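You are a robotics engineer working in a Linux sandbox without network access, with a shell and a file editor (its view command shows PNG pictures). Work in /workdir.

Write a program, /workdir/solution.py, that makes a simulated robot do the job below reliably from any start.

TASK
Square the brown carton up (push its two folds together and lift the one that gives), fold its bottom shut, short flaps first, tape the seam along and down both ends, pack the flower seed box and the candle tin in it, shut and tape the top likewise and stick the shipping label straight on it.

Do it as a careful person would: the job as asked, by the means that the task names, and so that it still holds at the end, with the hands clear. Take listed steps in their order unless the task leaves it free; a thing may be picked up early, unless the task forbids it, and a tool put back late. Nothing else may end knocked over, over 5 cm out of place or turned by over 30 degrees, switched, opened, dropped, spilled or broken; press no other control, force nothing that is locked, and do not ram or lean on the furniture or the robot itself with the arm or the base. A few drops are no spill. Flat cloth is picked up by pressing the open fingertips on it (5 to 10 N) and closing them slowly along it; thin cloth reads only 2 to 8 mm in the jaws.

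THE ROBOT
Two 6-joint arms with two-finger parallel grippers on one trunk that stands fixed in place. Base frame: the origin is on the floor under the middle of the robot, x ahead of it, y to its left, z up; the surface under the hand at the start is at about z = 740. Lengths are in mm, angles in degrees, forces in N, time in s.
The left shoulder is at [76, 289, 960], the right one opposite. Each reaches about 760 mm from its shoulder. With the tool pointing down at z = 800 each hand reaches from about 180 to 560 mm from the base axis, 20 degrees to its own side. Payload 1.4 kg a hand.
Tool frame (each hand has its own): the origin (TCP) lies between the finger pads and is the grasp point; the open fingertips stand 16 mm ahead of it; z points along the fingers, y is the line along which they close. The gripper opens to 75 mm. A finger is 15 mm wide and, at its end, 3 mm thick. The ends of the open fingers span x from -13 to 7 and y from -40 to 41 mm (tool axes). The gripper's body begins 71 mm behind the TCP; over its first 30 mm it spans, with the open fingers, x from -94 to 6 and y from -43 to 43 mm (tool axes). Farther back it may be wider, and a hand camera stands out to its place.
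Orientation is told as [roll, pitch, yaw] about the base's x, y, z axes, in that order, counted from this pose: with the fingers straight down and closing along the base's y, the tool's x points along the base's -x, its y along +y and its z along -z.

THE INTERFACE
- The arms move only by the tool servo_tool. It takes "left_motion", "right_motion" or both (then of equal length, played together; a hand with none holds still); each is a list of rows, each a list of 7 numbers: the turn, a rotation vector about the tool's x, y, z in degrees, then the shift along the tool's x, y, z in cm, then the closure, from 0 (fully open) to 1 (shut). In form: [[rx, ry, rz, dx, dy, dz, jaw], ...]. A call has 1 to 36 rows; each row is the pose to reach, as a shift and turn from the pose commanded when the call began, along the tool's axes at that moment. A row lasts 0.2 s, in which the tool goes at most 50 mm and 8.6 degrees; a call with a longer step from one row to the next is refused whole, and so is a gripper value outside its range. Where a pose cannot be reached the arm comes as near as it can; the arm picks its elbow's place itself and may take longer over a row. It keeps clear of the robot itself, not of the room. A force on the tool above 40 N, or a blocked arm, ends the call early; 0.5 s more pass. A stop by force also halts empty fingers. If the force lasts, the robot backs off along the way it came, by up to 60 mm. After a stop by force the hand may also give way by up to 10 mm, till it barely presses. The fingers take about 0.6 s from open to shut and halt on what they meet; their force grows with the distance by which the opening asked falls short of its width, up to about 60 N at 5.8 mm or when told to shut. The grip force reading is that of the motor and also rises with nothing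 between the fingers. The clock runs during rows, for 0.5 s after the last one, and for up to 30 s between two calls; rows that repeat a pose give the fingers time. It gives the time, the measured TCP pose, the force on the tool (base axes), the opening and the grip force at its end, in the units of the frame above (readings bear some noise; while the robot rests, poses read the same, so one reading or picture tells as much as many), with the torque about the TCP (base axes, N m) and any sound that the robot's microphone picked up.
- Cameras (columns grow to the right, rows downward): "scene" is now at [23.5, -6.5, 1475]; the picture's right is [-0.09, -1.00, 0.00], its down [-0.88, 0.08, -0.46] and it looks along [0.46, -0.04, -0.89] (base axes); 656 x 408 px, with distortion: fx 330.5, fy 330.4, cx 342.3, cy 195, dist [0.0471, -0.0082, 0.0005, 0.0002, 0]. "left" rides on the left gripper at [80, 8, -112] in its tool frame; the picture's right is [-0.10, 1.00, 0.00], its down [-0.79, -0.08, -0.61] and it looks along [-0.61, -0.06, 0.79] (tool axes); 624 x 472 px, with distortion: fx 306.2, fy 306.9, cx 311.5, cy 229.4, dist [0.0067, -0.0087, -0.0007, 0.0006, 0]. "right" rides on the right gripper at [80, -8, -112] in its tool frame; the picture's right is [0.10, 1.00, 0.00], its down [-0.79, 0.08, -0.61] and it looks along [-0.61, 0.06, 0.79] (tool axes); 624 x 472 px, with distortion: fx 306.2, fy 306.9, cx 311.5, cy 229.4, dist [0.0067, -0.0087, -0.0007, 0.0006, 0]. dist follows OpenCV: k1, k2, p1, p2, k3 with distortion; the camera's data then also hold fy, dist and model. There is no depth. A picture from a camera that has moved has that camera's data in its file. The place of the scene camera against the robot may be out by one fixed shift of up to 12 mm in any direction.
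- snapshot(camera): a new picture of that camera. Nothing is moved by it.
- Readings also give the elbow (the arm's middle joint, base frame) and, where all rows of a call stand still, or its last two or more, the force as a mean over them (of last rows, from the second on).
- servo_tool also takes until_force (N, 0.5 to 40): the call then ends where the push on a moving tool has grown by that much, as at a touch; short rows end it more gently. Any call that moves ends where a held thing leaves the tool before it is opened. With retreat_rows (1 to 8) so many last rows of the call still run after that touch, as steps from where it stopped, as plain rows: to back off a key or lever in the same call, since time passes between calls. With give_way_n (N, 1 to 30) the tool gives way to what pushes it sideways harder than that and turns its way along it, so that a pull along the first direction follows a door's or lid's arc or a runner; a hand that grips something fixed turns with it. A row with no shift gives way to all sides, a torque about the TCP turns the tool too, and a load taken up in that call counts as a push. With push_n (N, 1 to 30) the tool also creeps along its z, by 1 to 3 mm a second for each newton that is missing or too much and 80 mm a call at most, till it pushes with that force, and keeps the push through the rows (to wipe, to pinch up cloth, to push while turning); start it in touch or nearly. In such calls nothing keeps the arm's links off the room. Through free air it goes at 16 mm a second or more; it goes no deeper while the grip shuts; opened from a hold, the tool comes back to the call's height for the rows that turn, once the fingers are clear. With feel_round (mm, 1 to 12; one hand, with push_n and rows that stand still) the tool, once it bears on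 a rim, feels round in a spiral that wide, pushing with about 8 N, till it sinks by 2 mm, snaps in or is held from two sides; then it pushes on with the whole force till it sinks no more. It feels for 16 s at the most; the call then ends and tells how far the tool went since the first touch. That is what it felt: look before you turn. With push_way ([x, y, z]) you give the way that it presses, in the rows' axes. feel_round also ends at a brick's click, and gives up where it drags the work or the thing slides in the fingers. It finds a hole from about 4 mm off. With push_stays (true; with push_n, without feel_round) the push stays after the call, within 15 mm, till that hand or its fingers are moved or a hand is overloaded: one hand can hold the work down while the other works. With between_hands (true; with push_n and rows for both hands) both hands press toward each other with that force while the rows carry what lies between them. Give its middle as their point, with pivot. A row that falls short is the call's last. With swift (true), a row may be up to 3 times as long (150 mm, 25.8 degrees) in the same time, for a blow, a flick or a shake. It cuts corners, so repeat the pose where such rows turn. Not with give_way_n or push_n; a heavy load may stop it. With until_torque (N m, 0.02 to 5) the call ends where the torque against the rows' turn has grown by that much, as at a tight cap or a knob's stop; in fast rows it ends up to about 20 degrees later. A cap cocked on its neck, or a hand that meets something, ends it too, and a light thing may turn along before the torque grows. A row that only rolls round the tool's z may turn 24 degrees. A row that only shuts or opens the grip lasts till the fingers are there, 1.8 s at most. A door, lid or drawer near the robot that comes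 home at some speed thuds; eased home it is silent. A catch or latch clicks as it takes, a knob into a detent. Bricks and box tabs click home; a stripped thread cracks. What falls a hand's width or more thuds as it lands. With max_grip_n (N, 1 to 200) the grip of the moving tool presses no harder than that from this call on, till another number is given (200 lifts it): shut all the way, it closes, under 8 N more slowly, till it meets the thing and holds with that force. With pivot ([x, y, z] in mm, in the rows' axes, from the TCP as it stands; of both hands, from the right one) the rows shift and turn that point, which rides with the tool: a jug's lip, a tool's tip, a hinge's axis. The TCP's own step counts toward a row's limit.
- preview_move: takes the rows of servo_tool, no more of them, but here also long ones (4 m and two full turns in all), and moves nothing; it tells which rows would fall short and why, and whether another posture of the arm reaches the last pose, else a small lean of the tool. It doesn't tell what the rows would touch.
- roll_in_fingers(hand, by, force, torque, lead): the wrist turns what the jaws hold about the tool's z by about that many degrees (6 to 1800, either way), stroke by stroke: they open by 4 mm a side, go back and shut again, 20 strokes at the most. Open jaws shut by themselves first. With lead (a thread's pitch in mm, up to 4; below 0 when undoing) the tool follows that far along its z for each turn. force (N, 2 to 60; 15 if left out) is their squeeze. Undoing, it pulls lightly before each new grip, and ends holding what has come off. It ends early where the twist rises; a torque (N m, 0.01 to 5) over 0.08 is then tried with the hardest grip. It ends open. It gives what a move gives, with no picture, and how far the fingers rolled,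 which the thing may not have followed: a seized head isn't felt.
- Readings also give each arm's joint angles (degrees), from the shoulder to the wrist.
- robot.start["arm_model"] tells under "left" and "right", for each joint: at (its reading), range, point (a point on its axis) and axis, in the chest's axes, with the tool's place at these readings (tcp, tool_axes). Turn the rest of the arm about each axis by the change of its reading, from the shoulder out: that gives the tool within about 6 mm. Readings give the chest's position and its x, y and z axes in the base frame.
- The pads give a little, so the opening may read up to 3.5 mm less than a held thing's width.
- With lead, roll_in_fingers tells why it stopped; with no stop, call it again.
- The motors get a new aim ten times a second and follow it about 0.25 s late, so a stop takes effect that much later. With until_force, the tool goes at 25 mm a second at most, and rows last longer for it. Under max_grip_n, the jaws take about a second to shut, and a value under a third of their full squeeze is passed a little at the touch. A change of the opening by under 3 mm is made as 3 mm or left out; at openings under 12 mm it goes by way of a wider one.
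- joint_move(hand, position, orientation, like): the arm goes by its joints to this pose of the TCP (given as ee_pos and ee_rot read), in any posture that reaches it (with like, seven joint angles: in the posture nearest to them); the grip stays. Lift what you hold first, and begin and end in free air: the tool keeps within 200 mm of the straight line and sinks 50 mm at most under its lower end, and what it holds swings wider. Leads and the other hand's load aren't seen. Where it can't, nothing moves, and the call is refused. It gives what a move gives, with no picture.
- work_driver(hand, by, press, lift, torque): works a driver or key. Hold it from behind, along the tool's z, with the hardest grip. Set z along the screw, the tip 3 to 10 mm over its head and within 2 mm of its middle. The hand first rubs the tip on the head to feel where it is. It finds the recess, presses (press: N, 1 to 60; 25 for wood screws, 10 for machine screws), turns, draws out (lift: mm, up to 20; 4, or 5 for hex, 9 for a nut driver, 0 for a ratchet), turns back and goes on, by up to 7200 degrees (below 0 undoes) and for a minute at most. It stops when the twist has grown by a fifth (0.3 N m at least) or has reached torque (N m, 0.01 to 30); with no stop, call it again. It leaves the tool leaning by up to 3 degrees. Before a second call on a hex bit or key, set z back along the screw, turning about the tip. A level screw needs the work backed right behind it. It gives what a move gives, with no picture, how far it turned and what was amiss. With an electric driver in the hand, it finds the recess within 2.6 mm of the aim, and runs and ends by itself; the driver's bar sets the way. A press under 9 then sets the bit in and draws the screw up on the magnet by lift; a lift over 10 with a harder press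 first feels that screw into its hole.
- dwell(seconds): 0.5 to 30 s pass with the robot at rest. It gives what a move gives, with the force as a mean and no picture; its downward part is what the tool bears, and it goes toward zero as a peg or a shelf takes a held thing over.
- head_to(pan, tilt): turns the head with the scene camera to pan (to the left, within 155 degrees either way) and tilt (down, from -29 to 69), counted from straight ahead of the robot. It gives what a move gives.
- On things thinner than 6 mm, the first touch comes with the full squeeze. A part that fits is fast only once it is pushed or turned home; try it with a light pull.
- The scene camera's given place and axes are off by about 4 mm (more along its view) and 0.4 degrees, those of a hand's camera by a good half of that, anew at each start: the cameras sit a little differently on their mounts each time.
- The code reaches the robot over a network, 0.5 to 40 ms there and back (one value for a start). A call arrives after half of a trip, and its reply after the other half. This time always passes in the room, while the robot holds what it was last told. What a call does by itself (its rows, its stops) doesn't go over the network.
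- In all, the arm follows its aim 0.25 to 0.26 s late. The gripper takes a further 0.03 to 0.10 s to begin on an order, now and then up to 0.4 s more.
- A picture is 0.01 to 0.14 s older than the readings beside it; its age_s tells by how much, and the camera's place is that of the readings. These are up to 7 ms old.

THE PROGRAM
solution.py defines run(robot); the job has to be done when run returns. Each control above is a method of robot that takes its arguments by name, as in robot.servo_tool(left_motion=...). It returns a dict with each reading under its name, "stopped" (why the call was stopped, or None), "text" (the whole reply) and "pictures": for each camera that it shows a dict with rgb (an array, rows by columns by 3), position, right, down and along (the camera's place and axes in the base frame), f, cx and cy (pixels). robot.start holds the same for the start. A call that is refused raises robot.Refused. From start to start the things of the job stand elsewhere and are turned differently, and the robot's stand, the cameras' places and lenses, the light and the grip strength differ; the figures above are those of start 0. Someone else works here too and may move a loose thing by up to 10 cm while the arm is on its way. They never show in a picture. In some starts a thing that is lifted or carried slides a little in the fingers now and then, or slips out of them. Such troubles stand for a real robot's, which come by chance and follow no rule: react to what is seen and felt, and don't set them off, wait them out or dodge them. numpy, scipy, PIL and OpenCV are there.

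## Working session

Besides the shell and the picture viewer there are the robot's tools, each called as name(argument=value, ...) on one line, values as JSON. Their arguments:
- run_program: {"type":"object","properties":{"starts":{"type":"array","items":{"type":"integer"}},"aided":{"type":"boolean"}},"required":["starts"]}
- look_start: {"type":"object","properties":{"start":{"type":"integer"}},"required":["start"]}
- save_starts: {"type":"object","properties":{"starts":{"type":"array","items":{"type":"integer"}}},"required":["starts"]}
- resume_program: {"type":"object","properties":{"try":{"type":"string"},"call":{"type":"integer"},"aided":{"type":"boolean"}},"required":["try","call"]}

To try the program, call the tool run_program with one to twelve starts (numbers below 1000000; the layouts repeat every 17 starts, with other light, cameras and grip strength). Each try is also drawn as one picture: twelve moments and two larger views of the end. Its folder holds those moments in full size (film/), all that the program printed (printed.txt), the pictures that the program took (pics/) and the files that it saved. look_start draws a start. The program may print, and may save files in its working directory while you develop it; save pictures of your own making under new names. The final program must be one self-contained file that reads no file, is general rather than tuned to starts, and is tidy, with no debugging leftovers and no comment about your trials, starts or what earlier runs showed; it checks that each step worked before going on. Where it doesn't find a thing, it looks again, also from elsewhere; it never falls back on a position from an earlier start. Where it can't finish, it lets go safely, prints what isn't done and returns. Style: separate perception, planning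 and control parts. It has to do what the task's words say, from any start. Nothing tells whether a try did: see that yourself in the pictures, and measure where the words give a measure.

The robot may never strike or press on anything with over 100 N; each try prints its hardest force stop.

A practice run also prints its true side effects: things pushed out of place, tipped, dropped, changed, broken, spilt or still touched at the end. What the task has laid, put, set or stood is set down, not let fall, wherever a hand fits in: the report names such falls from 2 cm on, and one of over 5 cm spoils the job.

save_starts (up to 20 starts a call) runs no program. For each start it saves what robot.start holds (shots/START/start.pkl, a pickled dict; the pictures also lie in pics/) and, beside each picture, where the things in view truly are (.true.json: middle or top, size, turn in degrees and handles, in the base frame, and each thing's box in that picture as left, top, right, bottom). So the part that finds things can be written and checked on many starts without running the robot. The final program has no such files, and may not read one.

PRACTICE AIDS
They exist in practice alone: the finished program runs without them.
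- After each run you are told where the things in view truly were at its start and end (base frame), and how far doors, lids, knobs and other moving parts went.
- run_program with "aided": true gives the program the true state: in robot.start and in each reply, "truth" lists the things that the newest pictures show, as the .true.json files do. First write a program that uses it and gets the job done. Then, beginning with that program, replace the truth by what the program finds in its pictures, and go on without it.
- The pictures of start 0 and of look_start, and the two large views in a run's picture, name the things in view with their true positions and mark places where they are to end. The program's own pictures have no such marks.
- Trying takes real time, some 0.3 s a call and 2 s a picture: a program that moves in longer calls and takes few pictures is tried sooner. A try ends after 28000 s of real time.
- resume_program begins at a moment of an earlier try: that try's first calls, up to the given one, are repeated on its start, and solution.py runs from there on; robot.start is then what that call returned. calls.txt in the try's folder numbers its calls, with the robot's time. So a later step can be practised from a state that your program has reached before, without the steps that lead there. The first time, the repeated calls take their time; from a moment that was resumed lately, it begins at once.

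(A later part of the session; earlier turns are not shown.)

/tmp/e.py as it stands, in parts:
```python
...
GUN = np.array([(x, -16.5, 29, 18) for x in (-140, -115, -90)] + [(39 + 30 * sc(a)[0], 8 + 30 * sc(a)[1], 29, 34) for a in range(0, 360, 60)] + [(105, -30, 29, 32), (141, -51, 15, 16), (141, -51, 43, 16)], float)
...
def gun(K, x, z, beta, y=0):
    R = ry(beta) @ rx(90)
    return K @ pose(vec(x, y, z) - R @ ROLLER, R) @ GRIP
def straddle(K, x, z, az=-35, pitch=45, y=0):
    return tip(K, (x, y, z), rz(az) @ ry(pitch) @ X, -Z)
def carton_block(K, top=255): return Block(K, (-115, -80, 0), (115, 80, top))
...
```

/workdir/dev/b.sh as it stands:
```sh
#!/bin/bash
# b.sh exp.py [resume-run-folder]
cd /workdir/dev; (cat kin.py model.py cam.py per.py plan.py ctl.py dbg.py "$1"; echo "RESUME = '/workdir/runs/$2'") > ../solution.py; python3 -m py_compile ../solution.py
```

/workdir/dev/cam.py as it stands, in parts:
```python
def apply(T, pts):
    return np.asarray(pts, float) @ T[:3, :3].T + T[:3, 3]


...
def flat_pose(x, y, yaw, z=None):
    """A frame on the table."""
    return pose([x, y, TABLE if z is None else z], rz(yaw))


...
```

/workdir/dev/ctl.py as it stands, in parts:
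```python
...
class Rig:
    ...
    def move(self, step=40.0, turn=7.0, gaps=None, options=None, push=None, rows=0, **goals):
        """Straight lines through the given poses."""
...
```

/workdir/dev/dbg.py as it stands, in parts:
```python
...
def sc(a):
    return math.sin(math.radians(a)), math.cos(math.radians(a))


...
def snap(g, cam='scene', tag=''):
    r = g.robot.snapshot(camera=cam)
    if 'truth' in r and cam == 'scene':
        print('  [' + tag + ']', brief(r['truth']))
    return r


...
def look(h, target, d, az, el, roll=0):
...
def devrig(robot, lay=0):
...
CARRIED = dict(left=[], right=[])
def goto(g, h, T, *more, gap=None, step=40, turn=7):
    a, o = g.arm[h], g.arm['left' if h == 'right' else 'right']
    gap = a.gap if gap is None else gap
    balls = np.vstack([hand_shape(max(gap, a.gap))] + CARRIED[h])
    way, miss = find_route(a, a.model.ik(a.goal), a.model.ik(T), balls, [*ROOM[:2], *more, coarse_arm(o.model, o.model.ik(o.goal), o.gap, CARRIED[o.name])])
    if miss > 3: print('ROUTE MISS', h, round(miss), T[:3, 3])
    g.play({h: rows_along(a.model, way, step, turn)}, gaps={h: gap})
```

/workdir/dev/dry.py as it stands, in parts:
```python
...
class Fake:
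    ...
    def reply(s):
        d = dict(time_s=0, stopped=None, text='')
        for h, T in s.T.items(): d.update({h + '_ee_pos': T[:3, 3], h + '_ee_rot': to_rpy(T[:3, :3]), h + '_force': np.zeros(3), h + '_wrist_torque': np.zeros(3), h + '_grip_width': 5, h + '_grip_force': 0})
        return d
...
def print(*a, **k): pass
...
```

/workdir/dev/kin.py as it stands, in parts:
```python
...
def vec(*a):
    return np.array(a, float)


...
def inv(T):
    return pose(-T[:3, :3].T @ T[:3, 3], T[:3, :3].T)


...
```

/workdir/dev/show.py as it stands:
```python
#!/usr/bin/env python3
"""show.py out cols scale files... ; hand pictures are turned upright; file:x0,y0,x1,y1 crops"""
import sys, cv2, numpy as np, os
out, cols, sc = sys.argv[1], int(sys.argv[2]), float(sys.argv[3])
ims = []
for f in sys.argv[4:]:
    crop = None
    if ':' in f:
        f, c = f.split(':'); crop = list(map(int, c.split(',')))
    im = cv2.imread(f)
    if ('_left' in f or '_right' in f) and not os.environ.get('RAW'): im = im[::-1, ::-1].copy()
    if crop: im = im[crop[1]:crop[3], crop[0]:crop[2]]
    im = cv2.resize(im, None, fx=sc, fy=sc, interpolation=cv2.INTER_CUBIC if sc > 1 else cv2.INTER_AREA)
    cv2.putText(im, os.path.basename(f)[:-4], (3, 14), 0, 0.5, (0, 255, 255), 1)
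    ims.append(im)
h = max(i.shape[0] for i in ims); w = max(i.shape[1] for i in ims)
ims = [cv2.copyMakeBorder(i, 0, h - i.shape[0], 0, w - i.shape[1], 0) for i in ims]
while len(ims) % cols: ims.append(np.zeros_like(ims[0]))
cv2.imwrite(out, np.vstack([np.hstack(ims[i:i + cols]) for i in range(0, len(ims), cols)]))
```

resume_program(try="runs/051_start15", call=305, aided=true)

```text
start 15: the program ran to its end; ended at 295 s after 43 calls; force stops 0; side effects: wo carton back bottom is still touched; wo carton front bottom is still touched; wo gun is still touched; picture: runs/052_start15/film.png
truly, at the start (base frame, mm): brown carton middle [369.0, -47.0, 742.0], turned -66.0 degrees; flower seed box middle [374.0, 279.0, 760.0], turned -20.0 degrees; brown carton inside top [329.0, -65.0, 818.0], turned -66.0 degrees; candle tin middle [447.0, 159.0, 761.0], turned -176.0 degrees; shipping label middle [537.0, 191.0, 815.0], turned -100.0 degrees; brown carton left bottom flap middle [277.0, -50.0, 748.0], turned to 0.0 degrees (shut 90.0, open 0.0); brown carton front bottom flap middle [288.0, -84.0, 742.0], turned to 0.0 degrees (shut 90.0, open 0.0); brown carton left wall middle [355.0, -15.0, 748.0], turned to 2.0 degrees (shut 90.0, open 0.0); brown carton left top flap middle [432.0, 20.0, 748.0], turned to 0.0 degrees (shut 90.0, open 0.0); brown carton back bottom flap middle [350.0, -220.0, 751.0], turned to 0.0 degrees (shut 90.0, open 0.0); brown carton front top flap middle [450.0, -10.0, 742.0], turned to 0.0 degrees (shut 90.0, open 0.0); brown carton back wall middle [431.0, -183.0, 751.0], turned to 178.0 degrees (shut 90.0, open 0.0); brown carton back top flap middle [512.0, -147.0, 751.0], turned to 0.0 degrees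 (shut 90.0, open 0.0); spare tape roll middle [385.0, 405.0, 764.0], turned -90.0 degrees; label feeder middle [563.0, 186.0, 777.0], turned -100.0 degrees; spare printer roll middle [605.0, 375.0, 780.0], turned -90.0 degrees
truly, at the end (base frame, mm): brown carton middle [408.0, -48.0, 866.0], turned 179.0 degrees; flower seed box middle [374.0, 279.0, 760.0], turned -20.0 degrees; brown carton inside top [406.0, -124.0, 911.0], turned 179.0 degrees; candle tin middle [447.0, 159.0, 761.0], turned -176.0 degrees; shipping label middle [537.0, 191.0, 815.0], turned -100.0 degrees; brown carton front bottom flap middle [407.0, -86.0, 917.0], turned to 90.3 degrees (shut 90.0, open 0.0); brown carton back bottom flap middle [399.0, -163.0, 917.0], turned to 90.3 degrees (shut 90.0, open 0.0); green tape gun middle [224.0, -122.0, 1113.0], turned 0.0 degrees; brown carton right bottom flap middle [330.0, -124.0, 913.0], turned to 90.0 degrees (shut 90.0, open 0.0); brown carton right wall middle [291.0, -122.0, 866.0], turned to 87.5 degrees (shut 90.0, open 0.0); brown carton front top flap middle [408.0, -48.0, 778.0], turned to 1.3 degrees (shut 90.0, open 0.0); brown carton right top flap middle [291.0, -122.0, 782.0], turned to -0.0 degrees (shut 90.0, open 0.0); leaflet middle [709.0, -204.0, 873.0], turned -88.0 degrees; label feeder middle [563.0, 186.0, 777.0], turned -100.0 degrees
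truly, parts that move: brown carton left bottom flap turns from 90 (shut) to 0 (open) degrees: 0 at the start, 0 to 90 on the way, 90 at the end; brown carton front bottom flap turns from 90 (shut) to 0 (open) degrees: 0 at the start, 0 to 90.3 on the way, 90.3 at the end; brown carton left wall turns from 90 (shut) to 0 (open) degrees: 2 at the start, 2 to 87.5 on the way, 87.5 at the end; brown carton left top flap turns from 90 (shut) to 0 (open) degrees: 0 at the start, 0 to 0 on the way, 0 at the end; brown carton back bottom flap turns from 90 (shut) to 0 (open) degrees: 0 at the start, 0 to 90.3 on the way, 90.3 at the end; brown carton front top flap turns from 90 (shut) to 0 (open) degrees: 0 at the start, 0 to 1.3 on the way, 1.3 at the end; brown carton back wall turns from 90 (shut) to 0 (open) degrees: 178 at the start, 92.5 to 178 on the way, 92.5 at the end; brown carton back top flap turns from 90 (shut) to 0 (open) degrees: 0 at the start, 0 to 0 on the way, 0 at the end
-113 188 46 [-130.  -12.  154.] [ 0. -1.  2.]  [] BB=90 FB=90 LB=90 Lw=88 RB=90 carton [407, -48, 866] y179 t90;
-124 183 45 [-124.  -11.  168.] [-0.  0.  0.]  [] BB=90 FB=90 LB=90 Lw=88 RB=90 carton [407, -48, 866] y179 t90;
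-124 169 45 [-116.   -9.  165.] [-2. -0.  2.]  [] BB=90 FB=90 LB=90 Lw=88 RB=90 carton [407, -48, 866] y179 t90;
< heard rip> -124 154 45 [-114.   -6.  154.] [-4.  1.  1.]  [] BB=90 FB=90 LB=90 Lw=88 RB=90 carton [407, -48, 866] y179 t90;
-124 139 45 [-115.   -5.  140.] [-4. -1.  2.]  [] BB=90 FB=90 LB=90 Lw=88 RB=90 carton [407, -48, 866] y179 t90;
< heard rip> -124 124 45 [-115.   -4.  124.] [-4. -1.  2.]  [] BB=90 FB=90 LB=90 Lw=88 RB=90 carton [407, -48, 866] y179 t90;
< heard snap> -126 124 55 [-118.   -2.  125.] [-5. -0. -0.]  [] BB=90 FB=90 LB=90 Lw=88 RB=90 carton [407, -48, 866] y179 t90;
-130 124 65 [-120.    5.  131.] [-5.  1. -0.]  [] BB=90 FB=90 LB=90 Lw=88 RB=90 carton [408, -48, 866] y179 t90;
-136 124 75 [-123.   10.  138.] [-6.  0.  4.]  [] BB=90 FB=90 LB=90 Lw=88 RB=90 carton [408, -47, 866] y179 t90;
-160 139 75 [-158.    0.  141.] [-0. -0. -0.]  [] BB=90 FB=90 LB=90 Lw=88 RB=90 carton [408, -48, 866] y179 t90;
-160 219 65 [-154.    1.  225.] [-1. -0. -1.]  [] BB=90 FB=90 LB=90 Lw=88 RB=90 carton [408, -48, 866] y179 t90;
```

```bash
cd /workdir/runs/052_start15/pics; python3 ../../../dev/show.py /tmp/a.png 4 1.4 $(ls *scene.png | tail -8 | sed 's/$/:230,110,460,330/')
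```

```text
(no output)
```

View /tmp/a.png

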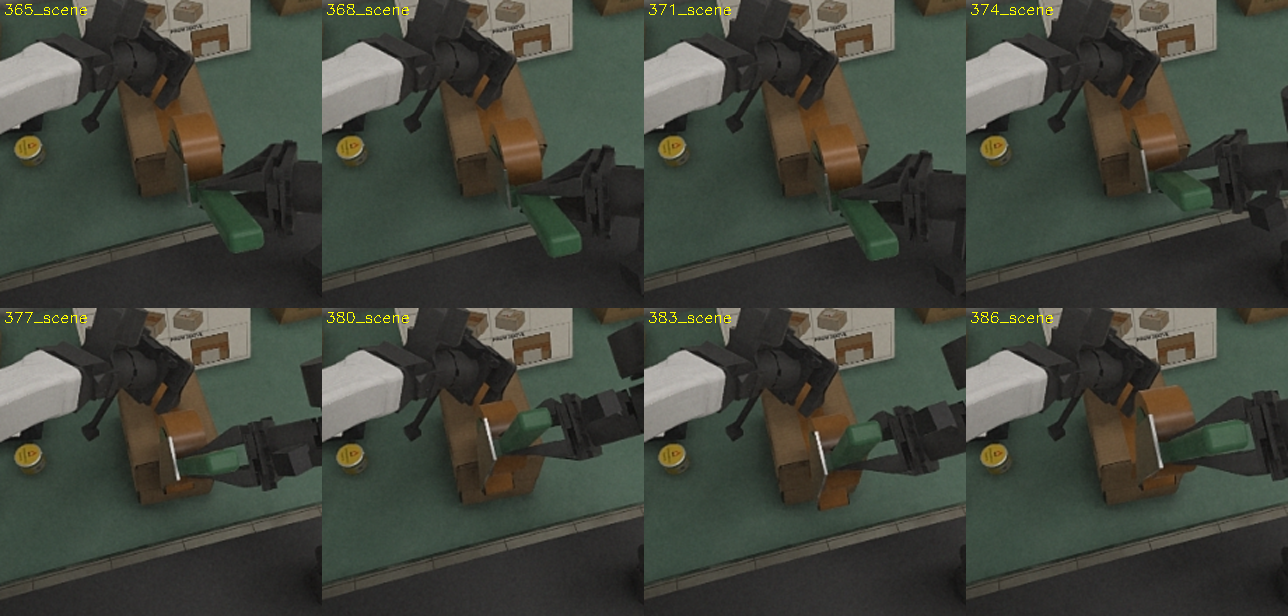

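```bash
cd /workdir/dev
cat > exp24.py <<'E'
def run(robot):
    g = devrig(robot, 15); CARRIED['right'] = list(GUN)
    K = flat_pose(401.5, -124.5, -1); top = 179
    def say(t): print(t, apply(inv(K) @ g.right.pose, g.right.point).round(), (g.right.force + 4.3 * Z).round())
    g.move(right=gun(K, 125, top - 50, 76), rows=4, push=dict(right=-4 * X)); say('on')
    g.move(right=gun(K, 125, top - 25, 76), step=8); say('up')
    g.move(right=gun(K, 125, top, 76), step=8); say('up')
    for a in (30, 60, 90):
        s, c = sc(a); g.move(right=gun(K, 113 + 12 * c, top + 12 * s, 76), rows=2, push=dict(right=-4 * vec(c, 0, s))); say(a)
    for x in (80, 60, 40):
        g.move(right=gun(K, x, top + 12, 76), step=10); say('top')
    g.move(left=straddle(K, -30, top + 8), rows=4, push=dict(left=0 * Z)); say('eased')
    g.move(left=straddle(K, -50, top + 60), step=10)
    goto(g, 'left', look('left', apply(K, (80, 0, top)), 230, 100, 40), carton_block(K, top + 30)); snap(g, 'left')
    for x, b in ((20, 72), (0, 67), (-30, 60), (-60, 56)):
        g.move(right=gun(K, x, top + 12, b), step=10); say('top')
    snap(g, 'left')
E
cat lib1.py exp24.py > /tmp/e.py; ./b.sh /tmp/e.py 046_start15
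```

```text
(no output)
```

resume_program(try="runs/046_start15", call=266, aided=true)

```text
start 15: the program ran to its end; ended at 265 s after 34 calls; force stops 0; side effects: wo gun is still touched; picture: runs/053_start15/film.png
truly, at the start (base frame, mm): brown carton middle [369.0, -47.0, 742.0], turned -66.0 degrees; flower seed box middle [374.0, 279.0, 760.0], turned -20.0 degrees; brown carton inside top [329.0, -65.0, 818.0], turned -66.0 degrees; candle tin middle [447.0, 159.0, 761.0], turned -176.0 degrees; shipping label middle [537.0, 191.0, 815.0], turned -100.0 degrees; brown carton left bottom flap middle [277.0, -50.0, 748.0], turned to 0.0 degrees (shut 90.0, open 0.0); brown carton front bottom flap middle [288.0, -84.0, 742.0], turned to 0.0 degrees (shut 90.0, open 0.0); brown carton left wall middle [355.0, -15.0, 748.0], turned to 2.0 degrees (shut 90.0, open 0.0); brown carton left top flap middle [432.0, 20.0, 748.0], turned to 0.0 degrees (shut 90.0, open 0.0); brown carton back bottom flap middle [350.0, -220.0, 751.0], turned to 0.0 degrees (shut 90.0, open 0.0); brown carton front top flap middle [450.0, -10.0, 742.0], turned to 0.0 degrees (shut 90.0, open 0.0); brown carton back wall middle [431.0, -183.0, 751.0], turned to 178.0 degrees (shut 90.0, open 0.0); brown carton back top flap middle [512.0, -147.0, 751.0], turned to 0.0 degrees (shut 90.0, open 0.0); spare tape roll middle [385.0, 405.0, 764.0], turned -90.0 degrees; label feeder middle [563.0, 186.0, 777.0], turned -100.0 degrees; spare printer roll middle [605.0, 375.0, 780.0], turned -90.0 degrees
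truly, at the end (base frame, mm): brown carton middle [406.0, -48.0, 866.0], turned 179.0 degrees; flower seed box middle [374.0, 279.0, 760.0], turned -20.0 degrees; brown carton inside top [405.0, -125.0, 911.0], turned 179.0 degrees; candle tin middle [447.0, 159.0, 761.0], turned -176.0 degrees; shipping label middle [537.0, 191.0, 815.0], turned -100.0 degrees; green tape gun middle [301.0, -123.0, 1076.0], turned -2.0 degrees; brown carton front bottom flap middle [405.0, -86.0, 917.0], turned to 90.3 degrees (shut 90.0, open 0.0); brown carton left bottom flap middle [475.0, -125.0, 913.0], turned to 90.0 degrees (shut 90.0, open 0.0); brown carton right bottom flap middle [328.0, -125.0, 913.0], turned to 90.1 degrees (shut 90.0, open 0.0); brown carton back bottom flap middle [397.0, -163.0, 917.0], turned to 90.3 degrees (shut 90.0, open 0.0); brown carton front top flap middle [406.0, -49.0, 778.0], turned to 1.0 degrees (shut 90.0, open 0.0); brown carton left wall middle [513.0, -127.0, 866.0], turned to 87.5 degrees (shut 90.0, open 0.0); brown carton right wall middle [289.0, -123.0, 866.0], turned to 87.5 degrees (shut 90.0, open 0.0); brown carton left top flap middle [513.0, -127.0, 782.0], turned to 0.0 degrees (shut 90.0, open 0.0); brown carton right top flap middle [290.0, -122.0, 782.0], turned to -0.0 degrees (shut 90.0, open 0.0); brown carton back top flap middle [397.0, -201.0, 778.0], turned to 1.0 degrees (shut 90.0, open 0.0)
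truly, parts that move: brown carton left bottom flap turns from 90 (shut) to 0 (open) degrees: 0 at the start, 0 to 90 on the way, 90 at the end; brown carton front bottom flap turns from 90 (shut) to 0 (open) degrees: 0 at the start, 0 to 90.3 on the way, 90.3 at the end; brown carton left wall turns from 90 (shut) to 0 (open) degrees: 2 at the start, 2 to 87.5 on the way, 87.5 at the end; brown carton left top flap turns from 90 (shut) to 0 (open) degrees: 0 at the start, 0 to 0 on the way, 0 at the end; brown carton back bottom flap turns from 90 (shut) to 0 (open) degrees: 0 at the start, 0 to 90.3 on the way, 90.3 at the end; brown carton front top flap turns from 90 (shut) to 0 (open) degrees: 0 at the start, 0 to 1.1 on the way, 1 at the end; brown carton back wall turns from 90 (shut) to 0 (open) degrees: 178 at the start, 92.5 to 178 on the way, 92.5 at the end; brown carton back top flap turns from 90 (shut) to 0 (open) degrees: 0 at the start, 0 to 1 on the way, 1 at the end
< heard rip> on [130.   3. 127.] [ 8. -0.  0.]
< heard rip> up [130.   2. 157.] [ 2.  0. -1.]
< heard rip> up [ 89.  12. 187.] [-2.  0.  2.]
30 [ 82.  11. 187.] [-3.  1.  3.]
60 [ 82.  10. 187.] [1. 0. 5.]
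< heard rip> 90 [102.   5. 186.] [1. 0. 5.]
< heard rip> top [ 81.   1. 187.] [ 2. -1.  5.]
< heard rip> top [ 63.  -1. 187.] [2. 1. 6.]
top [ 45.  -3. 188.] [ 2. -2.  6.]
eased [ 45.  -3. 188.] [ 3. -1.  5.]
< heard rip> top [ 26.  -5. 188.] [ 1. -0.  4.]
top [ 11. -11. 188.] [ 3. -2.  6.]
top [-21.  -9. 189.] [ 2. -1.  3.]
top [-55.  -5. 189.] [1. 0. 5.]
```

```bash
cd /workdir; ls; ls dev; wc -l dev/*.py
```

```text
__pycache__
dev
pics
runs
shots
solution.py
start0
tmp
b.sh
base.py
base_old.py
cam.py
ctl.py
ctl0.py
dbg.py
dry.py
exp1.py
exp10.py
exp11.py
exp12.py
exp13.py
exp14.py
exp15.py
exp16.py
exp17.py
exp18.py
exp19.py
exp2.py
exp20.py
exp21.py
exp22.py
exp23.py
exp24.py
exp3.py
exp4.py
exp5.py
exp6.py
exp7.py
exp8.py
exp9.py
exp9b.py
kin.py
kin_old.py
lib1.py
model.py
per.py
plan.py
show.py
    35 dev/base.py
    27 dev/base_old.py
    83 dev/cam.py
   180 dev/ctl.py
    65 dev/ctl0.py
   123 dev/dbg.py
    34 dev/dry.py
    20 dev/exp1.py
    29 dev/exp10.py
    41 dev/exp11.py
    37 dev/exp12.py
    21 dev/exp13.py
    33 dev/exp14.py
    41 dev/exp15.py
    59 dev/exp16.py
    70 dev/exp17.py
    55 dev/exp18.py
    65 dev/exp19.py
    31 dev/exp2.py
    92 dev/exp20.py
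    76 dev/exp21.py
    11 dev/exp22.py
    14 dev/exp23.py
    17 dev/exp24.py
    18 dev/exp3.py
    28 dev/exp4.py
    13 dev/exp5.py
    24 dev/exp6.py
    24 dev/exp7.py
    31 dev/exp8.py
    26 dev/exp9.py
    18 dev/exp9b.py
   154 dev/kin.py
   118 dev/kin_old.py
   110 dev/lib1.py
     1 dev/model.py
   111 dev/per.py
   107 dev/plan.py
    19 dev/show.py
  2061 total
```

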